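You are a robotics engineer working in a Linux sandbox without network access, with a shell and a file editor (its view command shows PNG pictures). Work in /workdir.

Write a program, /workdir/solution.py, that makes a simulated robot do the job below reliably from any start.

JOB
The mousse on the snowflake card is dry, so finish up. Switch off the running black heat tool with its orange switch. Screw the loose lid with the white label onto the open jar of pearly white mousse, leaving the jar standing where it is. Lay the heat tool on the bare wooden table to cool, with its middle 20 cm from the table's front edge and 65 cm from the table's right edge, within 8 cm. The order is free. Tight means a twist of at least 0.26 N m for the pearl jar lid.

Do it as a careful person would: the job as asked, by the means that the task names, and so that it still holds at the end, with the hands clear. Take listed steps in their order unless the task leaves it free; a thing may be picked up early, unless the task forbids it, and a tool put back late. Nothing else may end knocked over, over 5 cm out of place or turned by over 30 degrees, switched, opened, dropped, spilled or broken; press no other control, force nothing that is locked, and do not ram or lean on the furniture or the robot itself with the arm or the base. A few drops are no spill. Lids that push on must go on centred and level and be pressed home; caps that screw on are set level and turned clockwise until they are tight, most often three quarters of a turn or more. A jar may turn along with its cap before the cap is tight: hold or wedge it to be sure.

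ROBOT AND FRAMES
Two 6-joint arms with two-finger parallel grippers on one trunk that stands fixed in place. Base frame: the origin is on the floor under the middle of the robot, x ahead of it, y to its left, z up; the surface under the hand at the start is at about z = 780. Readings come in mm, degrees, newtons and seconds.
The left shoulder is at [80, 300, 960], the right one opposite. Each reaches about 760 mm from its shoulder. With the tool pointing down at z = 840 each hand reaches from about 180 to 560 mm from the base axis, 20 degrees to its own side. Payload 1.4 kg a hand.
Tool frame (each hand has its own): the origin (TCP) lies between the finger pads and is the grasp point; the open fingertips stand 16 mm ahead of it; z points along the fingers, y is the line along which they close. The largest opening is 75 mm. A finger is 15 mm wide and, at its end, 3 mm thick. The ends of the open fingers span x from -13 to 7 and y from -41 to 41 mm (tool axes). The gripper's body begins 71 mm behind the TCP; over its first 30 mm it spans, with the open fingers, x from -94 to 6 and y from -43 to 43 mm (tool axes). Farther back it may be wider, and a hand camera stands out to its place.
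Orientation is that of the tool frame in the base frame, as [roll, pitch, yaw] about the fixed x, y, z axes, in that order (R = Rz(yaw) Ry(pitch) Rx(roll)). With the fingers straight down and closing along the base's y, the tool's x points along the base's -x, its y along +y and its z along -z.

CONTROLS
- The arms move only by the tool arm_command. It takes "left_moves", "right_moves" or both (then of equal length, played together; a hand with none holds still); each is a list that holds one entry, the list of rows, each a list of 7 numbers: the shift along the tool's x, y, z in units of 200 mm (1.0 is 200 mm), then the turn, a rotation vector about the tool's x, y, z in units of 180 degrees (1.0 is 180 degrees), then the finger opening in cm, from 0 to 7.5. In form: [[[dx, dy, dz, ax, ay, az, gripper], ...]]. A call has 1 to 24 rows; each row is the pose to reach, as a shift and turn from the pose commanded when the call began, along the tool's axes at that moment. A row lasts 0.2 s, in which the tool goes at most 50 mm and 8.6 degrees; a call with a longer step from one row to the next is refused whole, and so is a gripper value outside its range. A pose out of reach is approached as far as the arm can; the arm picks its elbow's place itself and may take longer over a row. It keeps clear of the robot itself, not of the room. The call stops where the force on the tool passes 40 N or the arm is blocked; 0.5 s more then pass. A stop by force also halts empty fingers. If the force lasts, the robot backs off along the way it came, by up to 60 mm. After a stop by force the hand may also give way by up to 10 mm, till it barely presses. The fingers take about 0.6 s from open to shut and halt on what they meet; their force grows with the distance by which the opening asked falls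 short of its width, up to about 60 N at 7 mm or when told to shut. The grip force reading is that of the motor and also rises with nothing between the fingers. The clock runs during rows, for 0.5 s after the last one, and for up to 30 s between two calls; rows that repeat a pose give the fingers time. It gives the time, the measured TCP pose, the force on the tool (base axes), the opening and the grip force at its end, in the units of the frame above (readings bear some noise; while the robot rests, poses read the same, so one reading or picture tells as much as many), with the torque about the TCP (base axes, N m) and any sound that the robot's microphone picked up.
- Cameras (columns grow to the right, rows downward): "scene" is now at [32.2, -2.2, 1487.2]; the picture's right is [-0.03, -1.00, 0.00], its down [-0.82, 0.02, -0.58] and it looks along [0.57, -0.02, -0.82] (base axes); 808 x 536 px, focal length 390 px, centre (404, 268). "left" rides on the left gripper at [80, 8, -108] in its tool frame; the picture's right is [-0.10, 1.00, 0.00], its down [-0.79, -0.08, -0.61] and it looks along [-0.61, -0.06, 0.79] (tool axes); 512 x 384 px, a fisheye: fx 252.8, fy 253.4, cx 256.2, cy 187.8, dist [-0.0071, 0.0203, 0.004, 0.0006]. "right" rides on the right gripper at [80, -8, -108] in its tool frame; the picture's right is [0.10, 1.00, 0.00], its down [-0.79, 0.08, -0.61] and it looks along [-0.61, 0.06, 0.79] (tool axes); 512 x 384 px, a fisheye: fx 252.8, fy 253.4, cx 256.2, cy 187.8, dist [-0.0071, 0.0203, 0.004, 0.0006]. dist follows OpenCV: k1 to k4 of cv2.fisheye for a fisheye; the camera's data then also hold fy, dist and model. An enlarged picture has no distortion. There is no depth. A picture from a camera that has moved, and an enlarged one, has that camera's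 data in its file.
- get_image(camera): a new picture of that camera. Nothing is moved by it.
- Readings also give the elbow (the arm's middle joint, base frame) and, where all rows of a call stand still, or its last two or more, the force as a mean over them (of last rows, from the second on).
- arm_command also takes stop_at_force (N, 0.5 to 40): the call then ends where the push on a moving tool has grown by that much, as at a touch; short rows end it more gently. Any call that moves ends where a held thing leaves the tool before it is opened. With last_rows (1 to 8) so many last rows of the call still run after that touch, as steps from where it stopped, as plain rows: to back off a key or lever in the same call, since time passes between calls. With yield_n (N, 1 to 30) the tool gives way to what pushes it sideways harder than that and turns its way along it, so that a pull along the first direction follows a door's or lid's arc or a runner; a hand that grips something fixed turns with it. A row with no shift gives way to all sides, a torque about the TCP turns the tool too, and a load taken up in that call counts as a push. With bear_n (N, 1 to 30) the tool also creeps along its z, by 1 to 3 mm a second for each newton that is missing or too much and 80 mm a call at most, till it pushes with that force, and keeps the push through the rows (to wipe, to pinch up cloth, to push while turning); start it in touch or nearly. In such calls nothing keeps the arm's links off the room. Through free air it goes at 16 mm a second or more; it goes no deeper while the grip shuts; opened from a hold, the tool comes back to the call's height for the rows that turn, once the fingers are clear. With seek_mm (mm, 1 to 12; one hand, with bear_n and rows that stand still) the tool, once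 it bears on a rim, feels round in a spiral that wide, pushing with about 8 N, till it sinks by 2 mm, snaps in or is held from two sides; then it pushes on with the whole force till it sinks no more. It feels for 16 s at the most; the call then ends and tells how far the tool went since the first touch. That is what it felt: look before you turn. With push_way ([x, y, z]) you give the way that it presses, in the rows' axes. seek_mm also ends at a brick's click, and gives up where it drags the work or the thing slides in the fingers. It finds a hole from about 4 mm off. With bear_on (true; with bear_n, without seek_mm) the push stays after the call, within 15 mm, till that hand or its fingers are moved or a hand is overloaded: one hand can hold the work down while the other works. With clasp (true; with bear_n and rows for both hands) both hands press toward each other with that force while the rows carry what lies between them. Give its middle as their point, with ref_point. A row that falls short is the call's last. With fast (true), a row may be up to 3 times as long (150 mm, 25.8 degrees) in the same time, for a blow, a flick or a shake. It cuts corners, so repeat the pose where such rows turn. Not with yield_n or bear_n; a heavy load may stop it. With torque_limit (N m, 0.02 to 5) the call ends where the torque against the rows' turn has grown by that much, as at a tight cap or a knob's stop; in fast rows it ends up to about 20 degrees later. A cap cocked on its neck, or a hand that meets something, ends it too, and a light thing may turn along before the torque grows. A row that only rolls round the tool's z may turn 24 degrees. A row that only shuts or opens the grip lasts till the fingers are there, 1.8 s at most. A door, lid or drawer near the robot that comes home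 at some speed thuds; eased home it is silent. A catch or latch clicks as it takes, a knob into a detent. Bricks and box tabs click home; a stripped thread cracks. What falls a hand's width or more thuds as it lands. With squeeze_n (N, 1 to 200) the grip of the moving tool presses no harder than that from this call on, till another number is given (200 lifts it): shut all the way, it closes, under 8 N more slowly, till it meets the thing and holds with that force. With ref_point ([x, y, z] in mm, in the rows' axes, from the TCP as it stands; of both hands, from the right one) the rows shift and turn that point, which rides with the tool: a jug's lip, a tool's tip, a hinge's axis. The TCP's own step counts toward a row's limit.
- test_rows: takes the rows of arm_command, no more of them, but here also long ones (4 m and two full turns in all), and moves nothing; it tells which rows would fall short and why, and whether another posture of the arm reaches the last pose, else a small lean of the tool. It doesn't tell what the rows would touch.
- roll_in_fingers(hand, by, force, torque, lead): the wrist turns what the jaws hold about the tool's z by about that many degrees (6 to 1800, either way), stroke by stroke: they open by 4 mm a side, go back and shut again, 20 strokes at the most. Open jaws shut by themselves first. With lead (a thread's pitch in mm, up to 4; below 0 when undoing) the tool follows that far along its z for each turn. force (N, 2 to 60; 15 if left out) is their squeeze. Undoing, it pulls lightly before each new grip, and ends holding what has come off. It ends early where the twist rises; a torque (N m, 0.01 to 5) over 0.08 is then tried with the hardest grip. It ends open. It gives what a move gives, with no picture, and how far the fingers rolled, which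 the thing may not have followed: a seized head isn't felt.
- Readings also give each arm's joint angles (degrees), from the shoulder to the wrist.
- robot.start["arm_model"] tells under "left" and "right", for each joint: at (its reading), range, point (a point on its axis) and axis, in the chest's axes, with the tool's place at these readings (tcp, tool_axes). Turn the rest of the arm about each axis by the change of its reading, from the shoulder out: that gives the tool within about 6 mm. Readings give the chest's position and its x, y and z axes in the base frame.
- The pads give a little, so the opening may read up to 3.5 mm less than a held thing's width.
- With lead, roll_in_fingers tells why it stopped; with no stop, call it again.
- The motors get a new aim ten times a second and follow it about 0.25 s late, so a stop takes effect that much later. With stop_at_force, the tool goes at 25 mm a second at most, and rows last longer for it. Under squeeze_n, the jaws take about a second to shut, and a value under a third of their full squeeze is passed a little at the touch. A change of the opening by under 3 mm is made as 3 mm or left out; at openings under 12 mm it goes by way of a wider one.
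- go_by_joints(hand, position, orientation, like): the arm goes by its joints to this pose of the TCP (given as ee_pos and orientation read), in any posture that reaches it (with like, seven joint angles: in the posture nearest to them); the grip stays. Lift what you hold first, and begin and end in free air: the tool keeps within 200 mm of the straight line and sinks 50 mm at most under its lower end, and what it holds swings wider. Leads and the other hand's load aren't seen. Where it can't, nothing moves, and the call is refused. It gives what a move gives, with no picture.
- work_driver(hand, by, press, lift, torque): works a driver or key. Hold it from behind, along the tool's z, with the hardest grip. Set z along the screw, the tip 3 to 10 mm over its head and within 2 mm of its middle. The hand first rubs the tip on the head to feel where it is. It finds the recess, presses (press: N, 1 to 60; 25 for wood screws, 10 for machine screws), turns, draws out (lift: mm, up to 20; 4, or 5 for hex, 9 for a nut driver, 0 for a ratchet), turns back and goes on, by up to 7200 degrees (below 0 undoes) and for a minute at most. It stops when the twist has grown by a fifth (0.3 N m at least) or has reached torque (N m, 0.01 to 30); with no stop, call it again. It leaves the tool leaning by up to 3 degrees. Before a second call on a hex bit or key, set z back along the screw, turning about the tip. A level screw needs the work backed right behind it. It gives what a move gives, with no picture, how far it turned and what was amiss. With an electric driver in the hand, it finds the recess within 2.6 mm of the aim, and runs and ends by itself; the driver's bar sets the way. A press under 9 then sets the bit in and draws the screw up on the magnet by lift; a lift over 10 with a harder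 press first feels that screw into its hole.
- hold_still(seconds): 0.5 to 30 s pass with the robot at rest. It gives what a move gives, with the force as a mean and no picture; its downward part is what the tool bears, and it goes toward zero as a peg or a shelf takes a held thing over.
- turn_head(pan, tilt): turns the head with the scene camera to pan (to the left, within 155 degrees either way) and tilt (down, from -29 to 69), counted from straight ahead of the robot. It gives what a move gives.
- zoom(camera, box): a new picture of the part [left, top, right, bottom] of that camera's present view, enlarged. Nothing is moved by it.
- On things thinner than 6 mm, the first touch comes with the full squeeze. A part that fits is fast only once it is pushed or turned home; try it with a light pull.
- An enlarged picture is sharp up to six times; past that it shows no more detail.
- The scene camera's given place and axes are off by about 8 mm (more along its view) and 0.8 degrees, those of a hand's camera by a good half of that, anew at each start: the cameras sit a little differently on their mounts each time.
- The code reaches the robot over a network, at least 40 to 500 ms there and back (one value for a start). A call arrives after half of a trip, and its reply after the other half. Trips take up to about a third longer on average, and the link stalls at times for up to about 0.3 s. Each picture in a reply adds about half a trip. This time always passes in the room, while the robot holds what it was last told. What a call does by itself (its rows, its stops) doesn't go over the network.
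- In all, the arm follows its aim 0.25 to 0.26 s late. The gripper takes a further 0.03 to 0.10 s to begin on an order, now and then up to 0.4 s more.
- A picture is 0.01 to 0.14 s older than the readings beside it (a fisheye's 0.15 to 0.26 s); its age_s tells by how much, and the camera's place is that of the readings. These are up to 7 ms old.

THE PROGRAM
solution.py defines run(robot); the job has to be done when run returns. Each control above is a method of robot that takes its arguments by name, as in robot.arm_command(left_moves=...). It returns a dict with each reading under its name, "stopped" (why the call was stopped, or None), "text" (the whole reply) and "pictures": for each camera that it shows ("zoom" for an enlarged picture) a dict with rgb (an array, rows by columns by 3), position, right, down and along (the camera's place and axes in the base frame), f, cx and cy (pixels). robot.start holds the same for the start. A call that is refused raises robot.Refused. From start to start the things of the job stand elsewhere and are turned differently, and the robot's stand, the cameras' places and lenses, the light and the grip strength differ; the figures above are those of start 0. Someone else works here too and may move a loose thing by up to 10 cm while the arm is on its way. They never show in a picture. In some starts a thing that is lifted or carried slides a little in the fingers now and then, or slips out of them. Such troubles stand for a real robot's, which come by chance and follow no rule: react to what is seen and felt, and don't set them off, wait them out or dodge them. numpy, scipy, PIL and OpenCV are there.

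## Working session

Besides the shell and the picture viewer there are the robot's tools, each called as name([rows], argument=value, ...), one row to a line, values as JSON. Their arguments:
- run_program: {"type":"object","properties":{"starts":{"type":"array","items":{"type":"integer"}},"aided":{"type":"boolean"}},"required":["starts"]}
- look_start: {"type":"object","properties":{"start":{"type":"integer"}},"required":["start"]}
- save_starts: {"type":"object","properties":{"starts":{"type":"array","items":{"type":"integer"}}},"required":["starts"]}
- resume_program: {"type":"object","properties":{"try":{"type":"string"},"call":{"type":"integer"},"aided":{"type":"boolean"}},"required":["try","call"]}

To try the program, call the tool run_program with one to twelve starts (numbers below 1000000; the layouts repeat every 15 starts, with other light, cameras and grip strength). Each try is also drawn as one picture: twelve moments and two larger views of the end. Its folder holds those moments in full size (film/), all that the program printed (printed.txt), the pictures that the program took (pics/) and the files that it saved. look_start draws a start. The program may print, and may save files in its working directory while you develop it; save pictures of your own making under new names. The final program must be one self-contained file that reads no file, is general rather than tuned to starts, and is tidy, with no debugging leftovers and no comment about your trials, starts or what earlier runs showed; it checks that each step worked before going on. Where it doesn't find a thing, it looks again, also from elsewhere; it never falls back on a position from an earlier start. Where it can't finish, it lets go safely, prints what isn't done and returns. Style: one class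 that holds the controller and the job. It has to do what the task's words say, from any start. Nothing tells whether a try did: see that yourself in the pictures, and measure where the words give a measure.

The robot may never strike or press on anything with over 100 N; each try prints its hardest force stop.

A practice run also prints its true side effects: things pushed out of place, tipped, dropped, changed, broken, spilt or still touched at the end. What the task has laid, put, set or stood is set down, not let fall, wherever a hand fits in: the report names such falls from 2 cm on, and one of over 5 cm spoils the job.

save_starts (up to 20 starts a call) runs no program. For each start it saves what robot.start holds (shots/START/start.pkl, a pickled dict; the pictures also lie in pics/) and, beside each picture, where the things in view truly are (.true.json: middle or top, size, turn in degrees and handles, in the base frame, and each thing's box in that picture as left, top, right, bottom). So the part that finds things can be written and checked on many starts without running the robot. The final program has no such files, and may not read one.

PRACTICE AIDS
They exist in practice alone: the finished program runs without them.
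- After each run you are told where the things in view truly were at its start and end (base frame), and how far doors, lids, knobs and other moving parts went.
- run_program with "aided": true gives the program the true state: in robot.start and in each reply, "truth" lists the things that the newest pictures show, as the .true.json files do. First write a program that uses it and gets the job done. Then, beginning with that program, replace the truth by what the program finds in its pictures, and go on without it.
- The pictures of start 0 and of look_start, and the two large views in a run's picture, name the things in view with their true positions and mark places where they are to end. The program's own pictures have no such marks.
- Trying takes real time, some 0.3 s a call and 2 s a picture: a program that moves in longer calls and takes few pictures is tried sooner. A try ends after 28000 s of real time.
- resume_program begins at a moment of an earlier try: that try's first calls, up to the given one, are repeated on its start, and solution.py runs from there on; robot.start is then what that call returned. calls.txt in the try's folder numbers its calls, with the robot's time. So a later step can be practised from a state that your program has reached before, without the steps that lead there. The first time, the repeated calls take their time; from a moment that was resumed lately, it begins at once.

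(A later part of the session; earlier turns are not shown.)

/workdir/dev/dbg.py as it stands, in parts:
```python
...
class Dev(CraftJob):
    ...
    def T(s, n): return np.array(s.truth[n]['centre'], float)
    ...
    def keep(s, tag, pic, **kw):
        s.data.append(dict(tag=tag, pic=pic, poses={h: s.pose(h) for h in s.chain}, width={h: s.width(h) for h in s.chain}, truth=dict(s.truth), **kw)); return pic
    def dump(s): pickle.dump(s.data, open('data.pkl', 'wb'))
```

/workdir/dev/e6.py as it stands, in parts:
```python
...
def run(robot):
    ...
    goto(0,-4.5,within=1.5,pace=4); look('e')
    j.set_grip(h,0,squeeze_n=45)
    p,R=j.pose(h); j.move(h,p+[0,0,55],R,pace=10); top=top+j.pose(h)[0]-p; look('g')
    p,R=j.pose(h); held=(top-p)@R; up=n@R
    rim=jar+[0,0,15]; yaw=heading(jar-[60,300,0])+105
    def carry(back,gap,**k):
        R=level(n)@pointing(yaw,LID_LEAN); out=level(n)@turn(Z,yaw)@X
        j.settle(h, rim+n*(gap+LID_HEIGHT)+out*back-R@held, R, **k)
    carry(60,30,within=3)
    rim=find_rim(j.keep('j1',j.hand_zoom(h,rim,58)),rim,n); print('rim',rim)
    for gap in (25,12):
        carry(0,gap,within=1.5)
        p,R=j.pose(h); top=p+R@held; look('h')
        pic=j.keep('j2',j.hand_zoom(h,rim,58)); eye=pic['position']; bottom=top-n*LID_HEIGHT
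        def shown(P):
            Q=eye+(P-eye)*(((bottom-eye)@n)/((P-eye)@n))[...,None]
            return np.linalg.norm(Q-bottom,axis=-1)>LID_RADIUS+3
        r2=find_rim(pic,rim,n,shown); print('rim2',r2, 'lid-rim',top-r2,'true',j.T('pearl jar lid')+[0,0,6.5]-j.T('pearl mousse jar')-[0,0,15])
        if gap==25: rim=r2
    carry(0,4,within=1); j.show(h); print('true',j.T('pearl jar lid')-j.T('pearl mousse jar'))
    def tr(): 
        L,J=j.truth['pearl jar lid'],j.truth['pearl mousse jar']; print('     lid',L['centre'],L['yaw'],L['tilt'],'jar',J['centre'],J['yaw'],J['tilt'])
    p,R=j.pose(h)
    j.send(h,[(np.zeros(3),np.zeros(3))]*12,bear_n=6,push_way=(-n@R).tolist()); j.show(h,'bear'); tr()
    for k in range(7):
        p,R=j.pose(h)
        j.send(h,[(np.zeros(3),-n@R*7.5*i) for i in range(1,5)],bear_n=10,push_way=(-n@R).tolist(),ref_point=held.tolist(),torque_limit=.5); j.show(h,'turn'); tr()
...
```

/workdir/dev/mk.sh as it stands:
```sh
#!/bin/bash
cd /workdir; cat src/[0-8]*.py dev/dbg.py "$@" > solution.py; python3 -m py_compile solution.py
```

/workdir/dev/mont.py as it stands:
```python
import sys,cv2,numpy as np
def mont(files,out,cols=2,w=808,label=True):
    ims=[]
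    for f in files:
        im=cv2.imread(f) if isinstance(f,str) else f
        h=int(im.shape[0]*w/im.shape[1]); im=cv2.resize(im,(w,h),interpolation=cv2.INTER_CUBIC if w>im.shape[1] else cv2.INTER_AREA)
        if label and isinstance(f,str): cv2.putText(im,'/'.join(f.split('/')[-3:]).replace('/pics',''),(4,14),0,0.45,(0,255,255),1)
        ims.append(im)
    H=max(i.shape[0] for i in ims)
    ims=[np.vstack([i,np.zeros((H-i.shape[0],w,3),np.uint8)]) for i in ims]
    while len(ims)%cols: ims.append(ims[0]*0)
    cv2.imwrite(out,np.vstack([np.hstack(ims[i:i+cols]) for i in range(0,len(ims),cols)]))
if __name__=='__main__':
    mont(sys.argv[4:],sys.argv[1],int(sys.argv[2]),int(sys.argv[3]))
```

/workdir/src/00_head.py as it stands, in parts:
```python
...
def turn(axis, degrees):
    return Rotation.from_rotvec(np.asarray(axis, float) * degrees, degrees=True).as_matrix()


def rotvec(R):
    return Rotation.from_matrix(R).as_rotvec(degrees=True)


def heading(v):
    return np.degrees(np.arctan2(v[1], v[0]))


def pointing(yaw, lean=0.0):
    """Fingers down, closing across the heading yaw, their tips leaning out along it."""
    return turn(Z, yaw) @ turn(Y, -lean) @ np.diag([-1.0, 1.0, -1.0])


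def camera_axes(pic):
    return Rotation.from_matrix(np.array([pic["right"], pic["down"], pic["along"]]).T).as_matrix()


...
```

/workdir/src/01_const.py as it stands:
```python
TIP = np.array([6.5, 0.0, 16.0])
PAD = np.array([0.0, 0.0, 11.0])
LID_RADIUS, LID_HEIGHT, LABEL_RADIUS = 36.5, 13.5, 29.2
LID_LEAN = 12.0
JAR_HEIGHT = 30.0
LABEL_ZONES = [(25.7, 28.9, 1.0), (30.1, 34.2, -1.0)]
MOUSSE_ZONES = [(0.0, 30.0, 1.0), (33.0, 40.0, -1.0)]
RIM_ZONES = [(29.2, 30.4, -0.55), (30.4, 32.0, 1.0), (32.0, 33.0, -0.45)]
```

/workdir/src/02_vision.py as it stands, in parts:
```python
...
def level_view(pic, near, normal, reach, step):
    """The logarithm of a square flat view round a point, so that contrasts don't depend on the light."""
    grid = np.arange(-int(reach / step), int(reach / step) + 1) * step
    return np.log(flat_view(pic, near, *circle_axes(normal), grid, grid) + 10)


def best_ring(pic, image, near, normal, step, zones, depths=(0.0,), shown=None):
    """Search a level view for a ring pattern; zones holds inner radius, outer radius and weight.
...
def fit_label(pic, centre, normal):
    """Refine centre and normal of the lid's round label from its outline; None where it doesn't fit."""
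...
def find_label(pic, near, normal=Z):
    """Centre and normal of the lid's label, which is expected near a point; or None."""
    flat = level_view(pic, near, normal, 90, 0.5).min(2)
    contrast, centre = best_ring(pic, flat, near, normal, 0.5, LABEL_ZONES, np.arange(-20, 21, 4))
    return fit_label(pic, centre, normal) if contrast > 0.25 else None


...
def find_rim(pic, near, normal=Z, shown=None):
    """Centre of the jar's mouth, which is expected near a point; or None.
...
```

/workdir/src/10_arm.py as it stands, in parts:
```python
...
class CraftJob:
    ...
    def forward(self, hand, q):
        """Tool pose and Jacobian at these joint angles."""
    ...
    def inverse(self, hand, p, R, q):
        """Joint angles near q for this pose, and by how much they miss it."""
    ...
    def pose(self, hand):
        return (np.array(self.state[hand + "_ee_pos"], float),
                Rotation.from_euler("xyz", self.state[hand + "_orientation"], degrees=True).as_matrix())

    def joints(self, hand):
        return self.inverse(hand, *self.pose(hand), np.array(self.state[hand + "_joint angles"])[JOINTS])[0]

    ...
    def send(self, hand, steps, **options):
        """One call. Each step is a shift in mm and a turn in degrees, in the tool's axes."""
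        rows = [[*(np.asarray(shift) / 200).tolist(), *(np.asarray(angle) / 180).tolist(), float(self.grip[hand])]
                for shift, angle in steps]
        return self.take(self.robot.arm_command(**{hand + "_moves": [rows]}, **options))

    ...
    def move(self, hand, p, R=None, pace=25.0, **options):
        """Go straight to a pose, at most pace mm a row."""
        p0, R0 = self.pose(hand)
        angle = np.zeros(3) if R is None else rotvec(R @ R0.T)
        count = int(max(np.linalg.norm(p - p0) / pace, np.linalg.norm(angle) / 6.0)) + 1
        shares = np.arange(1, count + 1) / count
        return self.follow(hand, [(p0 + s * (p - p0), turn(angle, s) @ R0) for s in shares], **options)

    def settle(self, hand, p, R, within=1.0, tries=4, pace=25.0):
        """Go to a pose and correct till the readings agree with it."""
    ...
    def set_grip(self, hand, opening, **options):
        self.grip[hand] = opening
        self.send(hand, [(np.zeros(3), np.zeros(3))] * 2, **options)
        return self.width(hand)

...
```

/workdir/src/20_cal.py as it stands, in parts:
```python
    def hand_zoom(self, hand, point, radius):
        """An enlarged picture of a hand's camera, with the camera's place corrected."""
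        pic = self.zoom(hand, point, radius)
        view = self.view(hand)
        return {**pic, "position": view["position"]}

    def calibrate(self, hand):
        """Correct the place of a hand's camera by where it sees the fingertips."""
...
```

run_program(starts=[0], aided=true)

```text
start 0: the program crashed; ended at 31 s after 29 calls; force stops 0; side effects: pearl jar/cap is still touched; picture: runs/008_start0/film.png
truly, at the start (base frame, mm): heat tool switch middle [567.0, -103.0, 841.0], turned to 14.0 degrees (shut 0.0, open 14.0); pearl mousse jar middle [322.0, 6.0, 795.0], turned 79.0 degrees; heat tool middle [591.0, -78.0, 813.0], turned 45.0 degrees; craft table middle [652.0, 0.0, 390.0], turned -90.0 degrees; pearl jar lid middle [390.0, 160.0, 787.0], turned -90.0 degrees; craft spatula middle [350.0, 404.0, 786.0], turned -90.0 degrees; plain teal card middle [545.0, 385.0, 780.0], its own corners [[486.0, 451.0, 780.0], [496.0, 311.0, 780.0], [604.0, 319.0, 780.0], [594.0, 459.0, 780.0]], 100% lying open; heat tool cord middle [605.0, -409.0, 788.0]; right tape strip middle [633.0, -132.0, 789.0], turned -90.0 degrees; wire stand middle [632.0, -102.0, 813.0], turned to 0.0 degrees (shut 0.0, open 65.0); white card middle [680.0, 390.0, 780.0], its own corners [[632.0, 464.0, 780.0], [620.0, 325.0, 780.0], [728.0, 316.0, 780.0], [740.0, 455.0, 780.0]], 100% lying open; snowflake stencil middle [627.0, -57.0, 787.0], turned -84.0 degrees; left tape strip middle [593.0, 4.0, 789.0], turned -90.0 degrees; heat tool plug middle [630.0, -575.0, 828.0], turned -90.0 degrees; teal snowflake card middle [662.0, 46.0, 787.0], its own corners [[575.0, 62.0, 787.0], [668.0, -43.0, 788.0], [748.0, 29.0, 787.0], [656.0, 134.0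, 787.0]], 100% lying open; far tape strip middle [713.0, -35.0, 789.0], turned -90.0 degrees
truly, at the end (base frame, mm): heat tool switch middle [567.0, -103.0, 841.0], turned to 14.0 degrees (shut 0.0, open 14.0); pearl mousse jar middle [322.0, 6.0, 795.0], turned 79.0 degrees; heat tool middle [591.0, -78.0, 813.0], turned 45.0 degrees; craft table middle [652.0, 0.0, 390.0], turned -90.0 degrees; pearl jar lid middle [321.0, 7.0, 827.0], turned -10.0 degrees; heat tool cord middle [605.0, -409.0, 788.0]; left tape strip middle [593.0, 4.0, 789.0], turned -90.0 degrees; right tape strip middle [633.0, -132.0, 789.0], turned -90.0 degrees; wire stand middle [632.0, -102.0, 813.0], turned to 0.0 degrees (shut 0.0, open 65.0); snowflake stencil middle [627.0, -57.0, 787.0], turned -84.0 degrees; teal snowflake card middle [662.0, 46.0, 787.0], its own corners [[575.0, 62.0, 787.0], [668.0, -43.0, 788.0], [748.0, 29.0, 787.0], [656.0, 134.0, 787.0]], 100% lying open; heat tool plug middle [630.0, -575.0, 828.0], turned -90.0 degrees; glass craft mat middle [683.0, -9.0, 783.0], turned -90.0 degrees; far tape strip middle [713.0, -35.0, 789.0], turned -90.0 degrees; craft spatula middle [350.0, 404.0, 786.0], turned -90.0 degrees; plain teal card middle [545.0, 385.0, 780.0], its own corners [[486.0, 451.0, 780.0], [496.0, 311.0, 780.0], [604.0, 319.0, 780.0], [594.0, 459.0, 780.0]], 100% lying open
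truly, parts that move: heat tool switch turns from 0 (shut) to 14 (open) degrees: 14 at the start, 14 to 14 on the way, 14 at the end; wire stand turns from 0 (shut) to 65 (open) degrees: 0 at the start, 0 to 0 on the way, 0 at the end
a [391.4 157.2 792.2] [-0.2  1.3] pad rel [22.   1.4 30.4] truth [390. 160. 787.] -90.0 0
c [391.  157.4 792.7] [-0.3  1.3] pad rel [22.5 -0.1 -4.9] truth [390. 160. 787.] -90.0 0
e [391.2 156.9 793. ] [-0.4  1.3] pad rel [-1.   0.5 -5.1] truth [390. 160. 787.] -90.0 0
g none
   rim contrast 0.188
rim [316.4   0.2 810.8]
h [315.7   1.5 850. ] [-0.2  1.2] pad rel [-0.9  0.1 -5.2] truth [318.   6. 842.] -11.0 1
   rim contrast 0.242
rim2 [318.9  -0.1 810.8] lid-rim [-3.2  1.6 39.2] true [-4.   0.  38.5]
h [317.4   1.6 835.3] [-0.2  0.9] pad rel [-0.8  0.  -5.2] truth [321.   7. 827.] -10.0 1
   rim contrast -1.742
Traceback (most recent call last):
  File "solution.py", line 423, in run
    r2=find_rim(pic,rim,n,shown); print('rim2',r2, 'lid-rim',top-r2,'true',j.T('pearl jar lid')+[0,0,6.5]-j.T('pearl mousse jar')-[0,0,15])
                                                             ~~~^~~
TypeError: unsupported operand type(s) for -: 'float' and 'NoneType'
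```

```bash
cd /workdir; head -c 2600 runs/008_start0/printed.txt
```

```text
a [391.4 157.2 792.2] [-0.2  1.3] pad rel [22.   1.4 30.4] truth [390. 160. 787.] -90.0 0
c [391.  157.4 792.7] [-0.3  1.3] pad rel [22.5 -0.1 -4.9] truth [390. 160. 787.] -90.0 0
e [391.2 156.9 793. ] [-0.4  1.3] pad rel [-1.   0.5 -5.1] truth [390. 160. 787.] -90.0 0
g none
   rim contrast 0.188
rim [316.4   0.2 810.8]
h [315.7   1.5 850. ] [-0.2  1.2] pad rel [-0.9  0.1 -5.2] truth [318.   6. 842.] -11.0 1
   rim contrast 0.242
rim2 [318.9  -0.1 810.8] lid-rim [-3.2  1.6 39.2] true [-4.   0.  38.5]
h [317.4   1.6 835.3] [-0.2  0.9] pad rel [-0.8  0.  -5.2] truth [321.   7. 827.] -10.0 1
   rim contrast -1.742
Traceback (most recent call last):
  File "solution.py", line 423, in run
    r2=find_rim(pic,rim,n,shown); print('rim2',r2, 'lid-rim',top-r2,'true',j.T('pearl jar lid')+[0,0,6.5]-j.T('pearl mousse jar')-[0,0,15])
                                                             ~~~^~~
TypeError: unsupported operand type(s) for -: 'float' and 'NoneType'
```

```bash
cd /workdir; ls runs/008_start0/pics | grep png | tr '\n' ' '; python3 dev/mont.py /tmp/m.png 3 400 $(ls runs/008_start0/pics/*zoom.png | tail -7 | head -5) $(ls runs/008_start0/pics/*zoom.png | tail -1)
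```

```text
000_left.png 000_right.png 000_scene.png 002_zoom.png 006_zoom.png 010_zoom.png 016_zoom.png 020_zoom.png 022_zoom.png 026_zoom.png 027_zoom.png 033_zoom.png 034_zoom.png 
```

View /tmp/m.png

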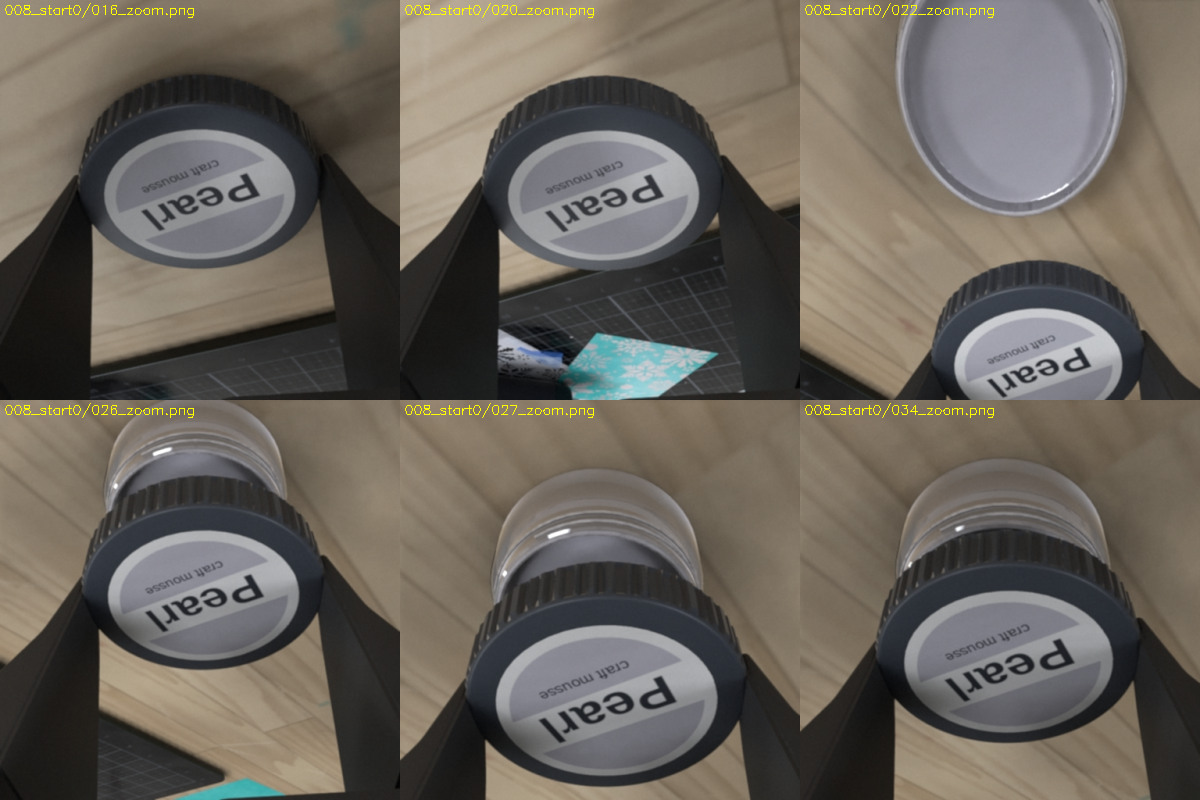

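```bash
cd /workdir; python3 - <<'E'
s=open('src/02_vision.py').read()
s=s.replace('''    flat = level_view(pic, near, normal, 90, 0.5).min(2)
    contrast, centre = best_ring(pic, flat, near, normal, 0.5, LABEL_ZONES, np.arange(-20, 21, 4))
    return fit_label(pic, centre, normal) if contrast > 0.25 else None
''','''    for reach in (52, 70, 100):
        flat = level_view(pic, near, normal, reach, 0.5).min(2)
        contrast, centre = best_ring(pic, flat, near, normal, 0.5, LABEL_ZONES, np.arange(-20, 21, 4))
        found = fit_label(pic, centre, normal) if contrast > 0.25 else None
        if found is not None:
            return found
    return None
''')
open('src/02_vision.py','w').write(s)
s=open('dev/e6.py').read()
s=s.replace("carry(60,30","carry(38,32").replace("for gap in (25,12)","for gap in (32,)").replace("if gap==25","if gap==32")
open('dev/e6.py','w').write(s)
E
sed -i 's/^RIM_ZONES.*/RIM_ZONES = [(29.0, 30.2, -0.55), (30.2, 31.8, 1.0), (31.8, 32.8, -0.45)]/' src/01_const.py; dev/mk.sh dev/e6.py
```

```text
(no output)
```

run_program(starts=[0], aided=true)

```text
start 0: the program ran to its end; ended at 43 s after 35 calls; force stops 0; side effects: pearl jar/cap is still touched; picture: runs/009_start0/film.png
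truly, at the start (base frame, mm): heat tool switch middle [567.0, -103.0, 841.0], turned to 14.0 degrees (shut 0.0, open 14.0); pearl mousse jar middle [322.0, 6.0, 795.0], turned 79.0 degrees; heat tool middle [591.0, -78.0, 813.0], turned 45.0 degrees; craft table middle [652.0, 0.0, 390.0], turned -90.0 degrees; pearl jar lid middle [390.0, 160.0, 787.0], turned -90.0 degrees; craft spatula middle [350.0, 404.0, 786.0], turned -90.0 degrees; plain teal card middle [545.0, 385.0, 780.0], its own corners [[486.0, 451.0, 780.0], [496.0, 311.0, 780.0], [604.0, 319.0, 780.0], [594.0, 459.0, 780.0]], 100% lying open; heat tool cord middle [605.0, -409.0, 788.0]; right tape strip middle [633.0, -132.0, 789.0], turned -90.0 degrees; wire stand middle [632.0, -102.0, 813.0], turned to 0.0 degrees (shut 0.0, open 65.0); white card middle [680.0, 390.0, 780.0], its own corners [[632.0, 464.0, 780.0], [620.0, 325.0, 780.0], [728.0, 316.0, 780.0], [740.0, 455.0, 780.0]], 100% lying open; snowflake stencil middle [627.0, -57.0, 787.0], turned -84.0 degrees; left tape strip middle [593.0, 4.0, 789.0], turned -90.0 degrees; heat tool plug middle [630.0, -575.0, 828.0], turned -90.0 degrees; teal snowflake card middle [662.0, 46.0, 787.0], its own corners [[575.0, 62.0, 787.0], [668.0, -43.0, 788.0], [748.0, 29.0, 787.0], [656.0, 134.0, 787.0]], 100% lying open; far tape strip middle [713.0, -35.0, 789.0], turned -90.0 degrees
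truly, at the end (base frame, mm): heat tool switch middle [567.0, -103.0, 841.0], turned to 14.0 degrees (shut 0.0, open 14.0); pearl mousse jar middle [330.0, 0.0, 795.0], turned 58.0 degrees; heat tool middle [591.0, -78.0, 813.0], turned 45.0 degrees; craft table middle [652.0, 0.0, 390.0], turned -90.0 degrees; pearl jar lid middle [330.0, 0.0, 807.0], turned 140.0 degrees; heat tool cord middle [605.0, -409.0, 788.0]; left tape strip middle [593.0, 4.0, 789.0], turned -90.0 degrees; right tape strip middle [633.0, -132.0, 789.0], turned -90.0 degrees; snowflake stencil middle [627.0, -57.0, 787.0], turned -84.0 degrees; wire stand middle [632.0, -102.0, 813.0], turned to 0.0 degrees (shut 0.0, open 65.0); teal snowflake card middle [662.0, 46.0, 787.0], its own corners [[575.0, 62.0, 787.0], [668.0, -43.0, 788.0], [748.0, 29.0, 787.0], [656.0, 134.0, 787.0]], 100% lying open; glass craft mat middle [683.0, -9.0, 783.0], turned -90.0 degrees; heat tool plug middle [630.0, -575.0, 828.0], turned -90.0 degrees; far tape strip middle [713.0, -35.0, 789.0], turned -90.0 degrees; craft spatula middle [350.0, 404.0, 786.0], turned -90.0 degrees; plain teal card middle [545.0, 385.0, 780.0], its own corners [[486.0, 451.0, 780.0], [496.0, 311.0, 780.0], [604.0, 319.0, 780.0], [594.0, 459.0, 780.0]], 100% lying open
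truly, parts that move: heat tool switch turns from 0 (shut) to 14 (open) degrees: 14 at the start, 14 to 14 on the way, 14 at the end; wire stand turns from 0 (shut) to 65 (open) degrees: 0 at the start, 0 to 0 on the way, 0 at the end
a [391.4 157.2 792.2] [-0.2  1.3] pad rel [22.   1.4 30.4] truth [390. 160. 787.] -90.0 0
c [391.5 157.7 792.8] [-0.3  1.4] pad rel [21.5  0.3 -6. ] truth [390. 160. 787.] -90.0 0
e [391.1 157.7 792.9] [-0.4  1.3] pad rel [-0.5  0.3 -4.4] truth [390. 160. 787.] -90.0 0
g [387.6 159.9 847.2] [0.  1.3] pad rel [-0.6  0.  -4.5] truth [386. 162. 841.] -90.0 0
   rim contrast 0.194
rim [316.8  -0.2 810.8]
h [315.9   1.1 856.4] [0.6 1.2] pad rel [-0.7  0.1 -4.7] truth [320.   7. 849.] -11.0 1
   rim contrast 0.227
rim2 [316.8  -0.9 810.9] lid-rim [-1.   2.  45.6] true [-2.   1.  45.5]
 l t 29.2 [315.4, -3.3, 833.4] [-179.7, 10.9, -123.2] F [2.8, -1.8, -1.5] T [-0.01, 0.03, -0.02] w 71.8 41.1 j6 105.3 
true [-1. -1. 24.]
bear l t 32.2 [316.4, -5.2, 823.6] [-178.7, 10.6, -123.1] F [1.3, 0.0, 6.2] T [0.17, 0.23, 0.0] w 71.8 40.2 j6 105.3 
     lid [322.0, 4.0, 810.0] -11.0 1 jar [322.0, 4.0, 795.0] 79.0 1
turn l t 33.6 [315.2, -6.1, 823.0] [-177.9, 10.8, -153.1] F [1.5, -3.1, 10.5] T [0.49, 0.19, 0.08] w 71.8 40.8 j6 74.6 
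     lid [320.0, 1.0, 809.0] -41.0 1 jar [320.0, 1.0, 795.0] 72.0 0
turn l t 35.1 [316.1, -4.2, 822.3] [-177.3, 11.8, 177.1] F [1.8, -3.4, 12.4] T [0.65, 0.08, 0.06] w 71.8 41.3 j6 44.4 
     lid [320.0, 1.0, 809.0] -71.0 1 jar [320.0, 1.0, 795.0] 72.0 1
turn l t 36.5 [317.4, -3.4, 821.8] [-177.5, 12.8, 147.5] F [-0.7, -0.7, 12.2] T [0.52, -0.03, 0.09] w 71.8 41.1 j6 15.6 
     lid [321.0, 1.0, 809.0] -100.0 0 jar [320.0, 1.0, 795.0] 72.0 0
turn l t 38.0 [319.0, -3.6, 821.2] [-177.9, 13.8, 117.6] F [-2.1, 0.8, 10.1] T [0.32, -0.27, 0.15] w 71.8 40.9 j6 -13.3 
     lid [321.0, 0.0, 808.0] -130.0 0 jar [321.0, 0.0, 795.0] 72.0 0
turn l t 39.4 [320.6, -4.2, 820.4] [-179.0, 14.5, 87.7] F [-5.0, 3.5, 11.2] T [0.1, -0.35, 0.11] w 71.8 40.8 j6 -42.3 
     lid [321.0, 0.0, 808.0] -160.0 0 jar [321.0, 0.0, 795.0] 72.0 0
turn l t 40.8 [326.0, -5.7, 820.0] [179.6, 14.7, 57.2] F [-5.1, 2.9, 11.3] T [0.11, -0.24, 0.12] w 71.8 41.0 j6 -73.0 
     lid [325.0, 0.0, 807.0] 170.0 0 jar [325.0, 0.0, 795.0] 65.0 0
turn l t 42.3 [329.0, -7.8, 819.4] [178.5, 14.1, 26.8] F [-3.7, 4.6, 10.7] T [-0.15, -0.11, 0.1] w 71.8 40.9 j6 -104.3 
     lid [330.0, 0.0, 807.0] 140.0 0 jar [330.0, 0.0, 795.0] 58.0 0
```

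```bash
cd /workdir; tail -n +4 runs/009_start0/printed.txt | head -c 2400; tail -12 runs/009_start0/calls.txt
```

```text
g [387.6 159.9 847.2] [0.  1.3] pad rel [-0.6  0.  -4.5] truth [386. 162. 841.] -90.0 0
   rim contrast 0.194
rim [316.8  -0.2 810.8]
h [315.9   1.1 856.4] [0.6 1.2] pad rel [-0.7  0.1 -4.7] truth [320.   7. 849.] -11.0 1
   rim contrast 0.227
rim2 [316.8  -0.9 810.9] lid-rim [-1.   2.  45.6] true [-2.   1.  45.5]
 l t 29.2 [315.4, -3.3, 833.4] [-179.7, 10.9, -123.2] F [2.8, -1.8, -1.5] T [-0.01, 0.03, -0.02] w 71.8 41.1 j6 105.3 
true [-1. -1. 24.]
bear l t 32.2 [316.4, -5.2, 823.6] [-178.7, 10.6, -123.1] F [1.3, 0.0, 6.2] T [0.17, 0.23, 0.0] w 71.8 40.2 j6 105.3 
     lid [322.0, 4.0, 810.0] -11.0 1 jar [322.0, 4.0, 795.0] 79.0 1
turn l t 33.6 [315.2, -6.1, 823.0] [-177.9, 10.8, -153.1] F [1.5, -3.1, 10.5] T [0.49, 0.19, 0.08] w 71.8 40.8 j6 74.6 
     lid [320.0, 1.0, 809.0] -41.0 1 jar [320.0, 1.0, 795.0] 72.0 0
turn l t 35.1 [316.1, -4.2, 822.3] [-177.3, 11.8, 177.1] F [1.8, -3.4, 12.4] T [0.65, 0.08, 0.06] w 71.8 41.3 j6 44.4 
     lid [320.0, 1.0, 809.0] -71.0 1 jar [320.0, 1.0, 795.0] 72.0 1
turn l t 36.5 [317.4, -3.4, 821.8] [-177.5, 12.8, 147.5] F [-0.7, -0.7, 12.2] T [0.52, -0.03, 0.09] w 71.8 41.1 j6 15.6 
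     lid [321.0, 1.0, 809.0] -100.0 0 jar [320.0, 1.0, 795.0] 72.0 0
turn l t 38.0 [319.0, -3.6, 821.2] [-177.9, 13.8, 117.6] F [-2.1, 0.8, 10.1] T [0.32, -0.27, 0.15] w 71.8 40.9 j6 -13.3 
     lid [321.0, 0.0, 808.0] -130.0 0 jar [321.0, 0.0, 795.0] 72.0 0
turn l t 39.4 [320.6, -4.2, 820.4] [-179.0, 14.5, 87.7] F [-5.0, 3.5, 11.2] T [0.1, -0.35, 0.11] w 71.8 40.8 j6 -42.3 
     lid [321.0, 0.0, 808.0] -160.0 0 jar [321.0, 0.0, 795.0] 72.0 0
turn l t 40.8 [326.0, -5.7, 820.0] [179.6, 14.7, 57.2] F [-5.1, 2.9, 11.3] T [0.11, -0.24, 0.12] w 71.8 41.0 j6 -73.0 
     lid [325.0, 0.0, 807.0] 170.0 0 jar [325.0, 0.0, 795.0] 65.0 0
turn l t 42.3 [329.0, -7.8, 819.4] [178.5, 14.1, 26.8] F [-3.7, 4.6, 10.7] T [-0.15, -0.11, 0.1] w 71.8 40.9 j6 -104.3 
     lid [330.0, 0.0, 807.0] 140.0 0 jar [330.0, 0.0, 795.0] 58.0 0
24 27.1 s arm_command
25 28.1 s arm_command
26 29.2 s arm_command
27 32.2 s arm_command
28 33.6 s arm_command
29 35.1 s arm_command
30 36.5 s arm_command
31 38.0 s arm_command
32 39.4 s arm_command
33 40.8 s arm_command
34 42.3 s arm_command
35 42.4 s zoom
```

```bash
cd /workdir; cat >> src/01_const.py <<'E'
STIFFNESS = np.array([80.0, 80.0, 80.0, 10.0, 10.0, 10.0])

E
python3 - <<'E'
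s=open('src/00_head.py').read()
s=s.replace('''def camera_axes''','''def levelled(normal):
    """The least turn that takes the vertical to this normal."""
    return Rotation.align_vectors([normal], [Z])[0].as_matrix()


def camera_axes''')
open('src/00_head.py','w').write(s)
E
cat > dev/e7.py <<'E'
def run(robot):
    j = Dev(robot); h='left'
    lid, jar = (j.T(n) for n in ('pearl jar lid','pearl mousse jar'))
    j.calibrate(h)
    yaw=heading(lid-[60,300,0]); top=np.r_[lid[:2],793.5]; n=Z
    def goto(back,up,**k):
        R=levelled(n)@pointing(yaw,LID_LEAN); out=levelled(n)@turn(Z,yaw)@X
        j.settle(h, top+n*up+out*back-R@PAD, R, **k)
    def look(tag):
        nonlocal top,n
        pic=j.keep(tag,j.hand_zoom(h,top,58)); f=find_label(pic,top)
        if f is None: print(tag,'none'); return
        top,n=f; p,R=j.pose(h); fr=levelled(n)@turn(Z,yaw)
        print(tag,top,np.degrees(n[:2]),'pad rel',(p+R@PAD-top)@fr)
    def grasp():
        goto(22,25,within=3); look('a')
        goto(22,-4.5,within=1.5); look('c')
        goto(0,-4.5,within=1.5,pace=4); look('e')
        j.set_grip(h,0,squeeze_n=45); look('f')
    grasp(); n0=n
    p,R=j.pose(h); j.move(h,p+[0,0,55],R,pace=10); top=top+j.pose(h)[0]-p; look('g')
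    p,R=j.pose(h); held=(top-p)@R; up=n@R; n=n0
    rim=jar+[0,0,15]; yaw=heading(jar-[60,300,0])+105
    def carry(back,gap,**k):
        R=levelled(n)@pointing(yaw,LID_LEAN); out=levelled(n)@turn(Z,yaw)@X
        j.settle(h, rim+n*(gap+LID_HEIGHT)+out*back-R@held, R, **k)
    carry(38,32,within=3)
    rim=find_rim(j.keep('j1',j.hand_zoom(h,rim,58)),rim,n); print('rim',rim)
    carry(0,32,within=1.5)
    p,R=j.pose(h); top=p+R@held
    pic=j.keep('j2',j.hand_zoom(h,rim,58)); eye=pic['position']; bottom=top-n*LID_HEIGHT
    def shown(P):
        Q=eye+(P-eye)*(((bottom-eye)@n)/((P-eye)@n))[...,None]
        return np.linalg.norm(Q-bottom,axis=-1)>LID_RADIUS+3
    rim=find_rim(pic,rim,n,shown)
    carry(0,4,within=1); carry(0,-6,tries=1,pace=3)
    def tr(): 
        L,J=j.truth['pearl jar lid'],j.truth['pearl mousse jar']; return f"lid {L['centre']} {L['yaw']} {L['tilt']} jar {J['centre']} {J['yaw']} {J['tilt']}"
    log=[]
    def rep(tag):
        l=j.state; p,R=j.pose(h); q=j.joints(h); w=np.r_[l['left_mean force'] if 'left_mean force' in l else l['left_wrist_force'],l['left_torque']]
        log.append((tag,aim.copy(),q,w,j.forward(h,q)[2]))
        print(tag,'c',p+R@held,'tilt',np.degrees((R@up-n)[:2]),'F',w[:3],'T',np.round(w[3:]*100),'e',aim-q,tr(),l['stopped'] or '')
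    def press(angles,forces,**kw):
        nonlocal aim
        p0,R0,_=j.forward(h,aim); q=j.joints(h); steps=[]
        for a,f in zip(angles,forces):
            R=turn(n,-a)@Rs; p=c-n*a/360*4-R@held
            q=j.inverse(h,p,R,q)[0]; J=j.forward(h,q)[2]
            F=-n*f; tau=J.T@np.r_[F,np.cross(R@held,F)/200]/1000
            aim=q+np.degrees(tau/STIFFNESS)
            p1,R1,_=j.forward(h,aim); steps.append(((p1-p0)@R0,rotvec(R0.T@R1)))
        j.send(h,steps+steps[-1:]*2,**kw)
    aim=j.joints(h)+j.slack[h]; p,Rs=j.pose(h); Rs=levelled(n)@pointing(yaw,LID_LEAN); c=rim+n*7; rep('0')
    f0=0
    for f in (4,8,12,16,20,25,16):
        press([0]*3,np.linspace(f0,f,4)[1:]); f0=f; rep(f'f{f}')
    for k in range(7):
        press(k*30+np.arange(1,6)*6,[16]*5); rep(f'a{k*30+30}')
    press([210]*4,[12,8,4,0]); rep('rel')
    p,R=j.pose(h); top=p+R@held; look('k')
    j.set_grip(h,7.5); yaw-=210; goto(22,8,tries=1,pace=5); goto(22,25,tries=1)
    for k in range(3):
        yaw+=70; goto(22,25,tries=1)
    grasp(); print(tr())
    p,Rs=j.pose(h); held=(top-p)@Rs; up=n@Rs; c=top; aim=j.joints(h)+j.slack[h]
    press([0]*5,np.linspace(0,25,6)[1:]); rep('f25')
    for k in range(21):
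        press(k*10+np.arange(1,3)*5,[25]*2); rep(f'b{k*10+10}')
        if j.state['left_torque'][2]>.6 or j.state['stopped']: break
    pickle.dump(log,open('log.pkl','wb'))
    j.dump()
E
dev/mk.sh dev/e7.py
```

```text
(no output)
```

run_program(starts=[0], aided=true)

```text
start 0: the program ran to its end; ended at 117 s after 84 calls; force stops 0; side effects: pearl jar/cap is still touched; picture: runs/010_start0/film.png
truly, at the start (base frame, mm): heat tool switch middle [567.0, -103.0, 841.0], turned to 14.0 degrees (shut 0.0, open 14.0); pearl mousse jar middle [322.0, 6.0, 795.0], turned 79.0 degrees; heat tool middle [591.0, -78.0, 813.0], turned 45.0 degrees; craft table middle [652.0, 0.0, 390.0], turned -90.0 degrees; pearl jar lid middle [390.0, 160.0, 787.0], turned -90.0 degrees; craft spatula middle [350.0, 404.0, 786.0], turned -90.0 degrees; plain teal card middle [545.0, 385.0, 780.0], its own corners [[486.0, 451.0, 780.0], [496.0, 311.0, 780.0], [604.0, 319.0, 780.0], [594.0, 459.0, 780.0]], 100% lying open; heat tool cord middle [605.0, -409.0, 788.0]; right tape strip middle [633.0, -132.0, 789.0], turned -90.0 degrees; wire stand middle [632.0, -102.0, 813.0], turned to 0.0 degrees (shut 0.0, open 65.0); white card middle [680.0, 390.0, 780.0], its own corners [[632.0, 464.0, 780.0], [620.0, 325.0, 780.0], [728.0, 316.0, 780.0], [740.0, 455.0, 780.0]], 100% lying open; snowflake stencil middle [627.0, -57.0, 787.0], turned -84.0 degrees; left tape strip middle [593.0, 4.0, 789.0], turned -90.0 degrees; heat tool plug middle [630.0, -575.0, 828.0], turned -90.0 degrees; teal snowflake card middle [662.0, 46.0, 787.0], its own corners [[575.0, 62.0, 787.0], [668.0, -43.0, 788.0], [748.0, 29.0, 787.0], [656.0, 134.0, 787.0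]], 100% lying open; far tape strip middle [713.0, -35.0, 789.0], turned -90.0 degrees
truly, at the end (base frame, mm): heat tool switch middle [567.0, -103.0, 841.0], turned to 14.0 degrees (shut 0.0, open 14.0); pearl mousse jar middle [321.0, 6.0, 795.0], turned -73.0 degrees; heat tool middle [591.0, -78.0, 813.0], turned 45.0 degrees; craft table middle [652.0, 0.0, 390.0], turned -90.0 degrees; pearl jar lid middle [321.0, 6.0, 806.0], turned -68.0 degrees; heat tool cord middle [605.0, -409.0, 788.0]; left tape strip middle [593.0, 4.0, 789.0], turned -90.0 degrees; right tape strip middle [633.0, -132.0, 789.0], turned -90.0 degrees; wire stand middle [632.0, -102.0, 813.0], turned to 0.0 degrees (shut 0.0, open 65.0); snowflake stencil middle [627.0, -57.0, 787.0], turned -84.0 degrees; teal snowflake card middle [662.0, 46.0, 787.0], its own corners [[575.0, 62.0, 787.0], [668.0, -43.0, 788.0], [748.0, 29.0, 787.0], [656.0, 134.0, 787.0]], 100% lying open; glass craft mat middle [683.0, -9.0, 783.0], turned -90.0 degrees; heat tool plug middle [630.0, -575.0, 828.0], turned -90.0 degrees; far tape strip middle [713.0, -35.0, 789.0], turned -90.0 degrees; craft spatula middle [350.0, 404.0, 786.0], turned -90.0 degrees; plain teal card middle [545.0, 385.0, 780.0], its own corners [[486.0, 451.0, 780.0], [496.0, 311.0, 780.0], [604.0, 319.0, 780.0], [594.0, 459.0, 780.0]], 100% lying open
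truly, parts that move: heat tool switch turns from 0 (shut) to 14 (open) degrees: 14 at the start, 14 to 14 on the way, 14 at the end; wire stand turns from 0 (shut) to 65 (open) degrees: 0 at the start, 0 to 0 on the way, 0 at the end
, 6.0, 795.0] 60.0 0 
b80 c [316.4   2.  810.7] tilt [ 0.2 -0.6] F [ 1.9 -0.8 22.8] T [14. -2. 30.] e [ 0.5  6.5  3.6  0.8  0.1 -1.6] lid [321.0, 7.0, 806.0] 62.0 0 jar [321.0, 7.0, 795.0] 52.0 0 
b90 c [317.5   1.3 811.3] tilt [ 0.2 -0.5] F [-0.1  1.2 22.8] T [ -2. -17.  29.] e [ 0.6  6.4  3.8  0.7 -0.1 -1.8] lid [322.0, 8.0, 806.0] 53.0 0 jar [322.0, 8.0, 795.0] 43.0 0 
b100 c [317.8   1.2 811.1] tilt [ 0.2 -0.5] F [ 0.1  0.1 22.4] T [ 3. -6. 29.] e [ 0.6  6.4  3.9  0.8 -0.3 -1.6] lid [322.0, 8.0, 806.0] 42.0 0 jar [322.0, 8.0, 795.0] 34.0 0 
b110 c [317.9   0.9 811.2] tilt [ 0.  -0.3] F [-0.3  1.9 22. ] T [-3. -4. 27.] e [ 0.6  6.5  3.7  1.1 -0.6 -1.6] lid [322.0, 8.0, 806.0] 32.0 0 jar [322.0, 8.0, 795.0] 25.0 0 
b120 c [317.1   0.7 810.9] tilt [-0.  -0.3] F [ 1.5  0.5 22.3] T [-5. 13. 28.] e [ 0.5  6.6  3.5  1.3 -0.8 -1.8] lid [321.0, 8.0, 806.0] 22.0 0 jar [321.0, 8.0, 795.0] 15.0 0 
b130 c [317.7   0.5 811. ] tilt [-0.1 -0.2] F [-0.8  2.  22.5] T [-7. -6. 27.] e [ 0.5  6.6  3.5  1.4 -0.9 -1.6] lid [322.0, 8.0, 806.0] 12.0 0 jar [322.0, 8.0, 795.0] 6.0 0 
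b140 c [318.   -0.2 811.1] tilt [-0.1 -0.2] F [-0.1  2.1 22. ] T [-14.   2.  24.] e [ 0.5  6.5  3.7  1.3 -1.1 -1.6] lid [322.0, 8.0, 806.0] 2.0 0 jar [322.0, 8.0, 795.0] -4.0 0 
b150 c [317.8  -0.7 811. ] tilt [ 0.  -0.1] F [-1.1  2.3 22.1] T [-18. -29.  26.] e [ 0.5  6.5  3.8  1.1 -1.1 -1.6] lid [322.0, 8.0, 806.0] -8.0 0 jar [322.0, 8.0, 795.0] -14.0 0 
b160 c [317.2  -1.7 810.9] tilt [-0.  0.] F [ 0.3  0.8 22.8] T [ 4.  3. 32.] e [ 0.3  6.5  3.7  1.3 -1.3 -2.1] lid [322.0, 7.0, 806.0] -17.0 0 jar [322.0, 7.0, 795.0] -23.0 0 
b170 c [317.5  -1.7 810.8] tilt [ 0.1 -0.1] F [-0.9  1.6 22.3] T [-19. -19.  30.] e [ 0.4  6.4  3.9  0.9 -1.3 -1.6] lid [322.0, 7.0, 806.0] -28.0 0 jar [322.0, 7.0, 795.0] -33.0 0 
b180 c [316.8  -2.2 810.3] tilt [0.2 0.2] F [ 0.   0.3 22. ] T [ 4.  9. 27.] e [ 0.3  6.5  3.7  1.1 -1.1 -1.6] lid [322.0, 7.0, 806.0] -38.0 0 jar [322.0, 7.0, 795.0] -43.0 0 
b190 c [316.6  -2.8 810.4] tilt [0.3 0.3] F [-1.5  2.6 22.4] T [-27. -19.  26.] e [ 0.3  6.5  3.8  0.8 -0.9 -1.3] lid [322.0, 7.0, 806.0] -48.0 0 jar [322.0, 7.0, 795.0] -53.0 0 
b200 c [316.   -2.2 810.1] tilt [0.4 0.3] F [ 0.3  0.6 22.4] T [ 0.  8. 27.] e [ 0.3  6.5  3.6  0.7 -0.9 -1.8] lid [322.0, 6.0, 806.0] -58.0 0 jar [322.0, 6.0, 795.0] -63.0 0 
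b210 c [314.4  -2.  809.8] tilt [0.6 0.4] F [-0.1 -0.2 22.1] T [19. -1. 27.] e [ 0.3  6.7  3.2  0.7 -0.6 -1.7] lid [321.0, 6.0, 806.0] -68.0 0 jar [321.0, 6.0, 795.0] -73.0 0
```

```bash
cd /workdir; tail -n +8 runs/010_start0/printed.txt | head -32 | sed 's/\.0,/,/g; s/\.0\]/]/g; s/  */ /g'
```

```text
 rim contrast 0.222
0 c [316.8 -0.7 819.7] tilt [ 0. -0.4] F [-2.7 1.3 0.3] T [1. 4. 0.] e [ 0.1 0.6 0.3 -0.1 0.1 0.2] lid [320, 5, 812] -11.0 2 jar [322, 6, 795] 80.0 0 
f4 c [317.8 -0.9 817. ] tilt [-0.1 -0.1] F [-1.3 1.1 3.5] T [ 4. 10. -2.] e [0.1 1.1 0.4 0.3 0.1 0.2] lid [321, 5, 810] -11.0 1 jar [321, 5, 796] 79.0 1 
f8 c [317.3 -0.9 816.5] tilt [-0. -0.2] F [-1.2 1.2 7. ] T [ 2. 15. -3.] e [0. 2.1 1. 0.2 0.2 0.3] lid [321, 5, 810] -11.0 1 jar [321, 5, 796] 79.0 1 
f12 c [316.8 -1.1 816. ] tilt [ 0.2 -0. ] F [ 2.4 -1.8 11.6] T [20. 33. -3.] e [0.1 3.1 1.6 0.2 0.6 0.2] lid [321, 5, 810] -11.0 1 jar [321, 5, 795] 80.0 1 
f16 c [316.3 -1.1 815.4] tilt [ 0.3 -0. ] F [-0.1 0.7 15.1] T [19. 34. -1.] e [0.1 4.1 2.1 0.2 0.8 0.2] lid [321, 5, 810] -11.0 1 jar [321, 5, 795] 80.0 1 
f20 c [316.7 -0.5 814.9] tilt [ 0.6 -0.1] F [ 1.8 -2.2 19.4] T [46. 44. -1.] e [ 0.3 5. 3. -0.1 1.1 0.3] lid [321, 5, 810] -11.0 1 jar [321, 5, 795] 80.0 0 
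f25 c [314.6 0.5 813.1] tilt [ 0.9 -0.4] F [ 1.2 -0.8 23.1] T [55. 51. -2.] e [ 0.2 6.2 3.6 -0.3 1.2 0.3] lid [321, 5, 810] -11.0 0 jar [321, 5, 795] 80.0 0 
f16 c [316.4 -1.4 815.2] tilt [ 0.6 -0.1] F [-0.2 0.7 14.1] T [ 30. 42. -11.] e [ 0.1 3.8 2.6 -0.2 1. 0.3] lid [321, 5, 809] -11.0 0 jar [321, 5, 795] 80.0 0 
a30 c [316.5 -1. 814.8] tilt [ 0.4 -0.1] F [ 1.1 -1.4 15.2] T [32. 28. 6.] e [ 0.1 3.9 2.5 0.3 0.8 -0.4] lid [321, 5, 809] -40.0 0 jar [321, 5, 795] 79.0 0 
a60 c [318.4 -1.3 814.6] tilt [0.2 0.2] F [ 1.3 -1.1 14.6] T [-22. -3. 7.] e [ 0.3 3.8 2.7 0.8 0.7 -0.9] lid [322, 4, 809] -69.0 0 jar [322, 4, 795] 77.0 0 
a90 c [320.1 -2.6 814.6] tilt [0.1 0.6] F [ 1.9 -0.1 14. ] T [-36. 19. 9.] e [ 0.4 3.7 3. 1.3 0.5 -1.1] lid [324, 4, 808] -99.0 0 jar [324, 4, 795] 75.0 0 
a120 c [320.6 -3.7 814.3] tilt [0.2 1.1] F [ 1.7 0.5 14.8] T [-19. 36. 10.] e [ 0.5 3.8 2.8 1.8 0.6 -0.7] lid [324, 4, 808] -129.0 0 jar [324, 4, 795] 74.0 0 
a150 c [320.1 -4.5 814.2] tilt [0.3 1.5] F [ 0.8 0.2 14.4] T [-8. 45. 8.] e [ 0.5 4. 2.5 2. 0.6 -1. ] lid [323, 3, 808] -159.0 1 jar [324, 3, 795] 73.0 1 
a180 c [319.3 -5.6 814.1] tilt [0.4 1.6] F [ 1.2 -0.3 14.7] T [ 1. 50. 12.] e [ 0.3 4.1 2.4 1.8 0.7 -1. ] lid [323, 3, 808] 171.0 1 jar [323, 3, 796] 73.0 1 
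a210 c [318.6 -5.1 813.4] tilt [0.7 1.3] F [-0.7 1.1 14.2] T [16. 46. 10.] e [ 0.3 3.9 2.6 0.8 0.8 -0.6] lid [323, 3, 808] 140.0 1 jar [323, 3, 796] 73.0 1 
rel c [319.6 -3.7 815.4] tilt [0.2 1. ] F [ 0.6 -0.2 -0.6] T [-6. -1. 4.] e [ 0.2 -0.1 0.1 0.6 0.6 -0. ] lid [323, 5, 808] 140.0 1 jar [323, 5, 796] 72.0 1 
k [319.5 -3.8 815.5] [-0.7 2.1] pad rel [ 1.4 -0.9 -5.5]
a [316.2 -1.2 815.6] [0.7 1.8] pad rel [21.7 -2.5 25.6]
c [317.9 0.6 815.7] [0.8 1.9] pad rel [20.7 0.1 -6.1]
e [316.2 -1.3 814.8] [0.9 1.9] pad rel [ 3.3 -0.9 -4.1]
f [316.9 -2.1 815. ] [0.7 1.9] pad rel [ 3.1 0.1 -4.2]
lid [322, 5, 807] 140.0 0 jar [322, 4, 795] 72.0 0
f25 c [314.7 -0.3 811.3] tilt [ 0.5 -0.5] F [ 1.7 -0.1 22.1] T [40. 54. -4.] e [ 0.1 6.3 3.8 -0.2 1.3 -0. ] lid [322, 5, 807] 140.0 0 jar [322, 5, 795] 72.0 0 
b10 c [315. 0.2 811. ] tilt [ 0.6 -0.7] F [ 0.3 -0.6 22. ] T [ 9. 2. 10.] e [ 0.2 6.1 4. -0.5 1.3 -0.9] lid [322, 5, 807] 131.0 0 jar [322, 5, 795] 72.0 0 
b20 c [314.8 0.7 810.8] tilt [ 0.5 -0.7] F [ 2.1 -2.2 22.2] T [53. 45. 5.] e [ 0.2 6.2 3.8 -0.1 1.2 -0.6] lid [322, 5, 807] 121.0 0 jar [322, 5, 795] 72.0 0 
b30 c [315. 0.6 810.8] tilt [ 0.3 -0.7] F [ 1.9 -1.7 21.9] T [63. 41. 8.] e [ 0.2 6.3 3.7 0.2 1.1 -0.7] lid [322, 5, 807] 111.0 0 jar [322, 5, 795] 72.0 0 
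b40 c [316. -0.5 811.4] tilt [ 0.1 -0.7] F [ 0.2 0.3 22.4] T [19. 14. 8.] e [ 0.1 6.2 4.1 0.1 0.8 -1.1] lid [322, 5, 807] 101.0 0 jar [322, 5, 795] 72.0 0 
b50 c [315.5 0.4 810.4] tilt [ 0.2 -0.8] F [ 1.7 -2.4 22.7] T [38. 7. 20.] e [ 0.2 6.2 3.8 0.3 0.6 -1.7] lid [322, 5, 807] 92.0 0 jar [322, 5, 795] 72.0 0 
b60 c [315.8 0.3 810.9] tilt [ 0.2 -0.6] F [ 0.9 -0.9 22.6] T [14. -6. 27.] e [ 0.2 6.3 3.9 0.4 0.5 -1.8] lid [321, 5, 806] 82.0 0 jar [321, 5, 795] 67.0 0 
b70 c [316.4 0.8 811. ] tilt [ 0.2 -0.7] F [ 0.8 0. 22.7] T [-1. -7. 26.] e [ 0.4 6.3 4. 0.3 0.2 -2.1] lid [321, 6, 806] 73.0 0 jar [321, 6, 795] 60.0 0 
b80 c [316.4 2. 810.7] tilt [ 0.2 -0.6] F [ 1.9 -0.8 22.8] T [14. -2. 30.] e [ 0.5 6.5 3.6 0.8 0.1 -1.6] lid [321, 7, 806] 62.0 0 jar [321, 7, 795] 52.0 0 
```

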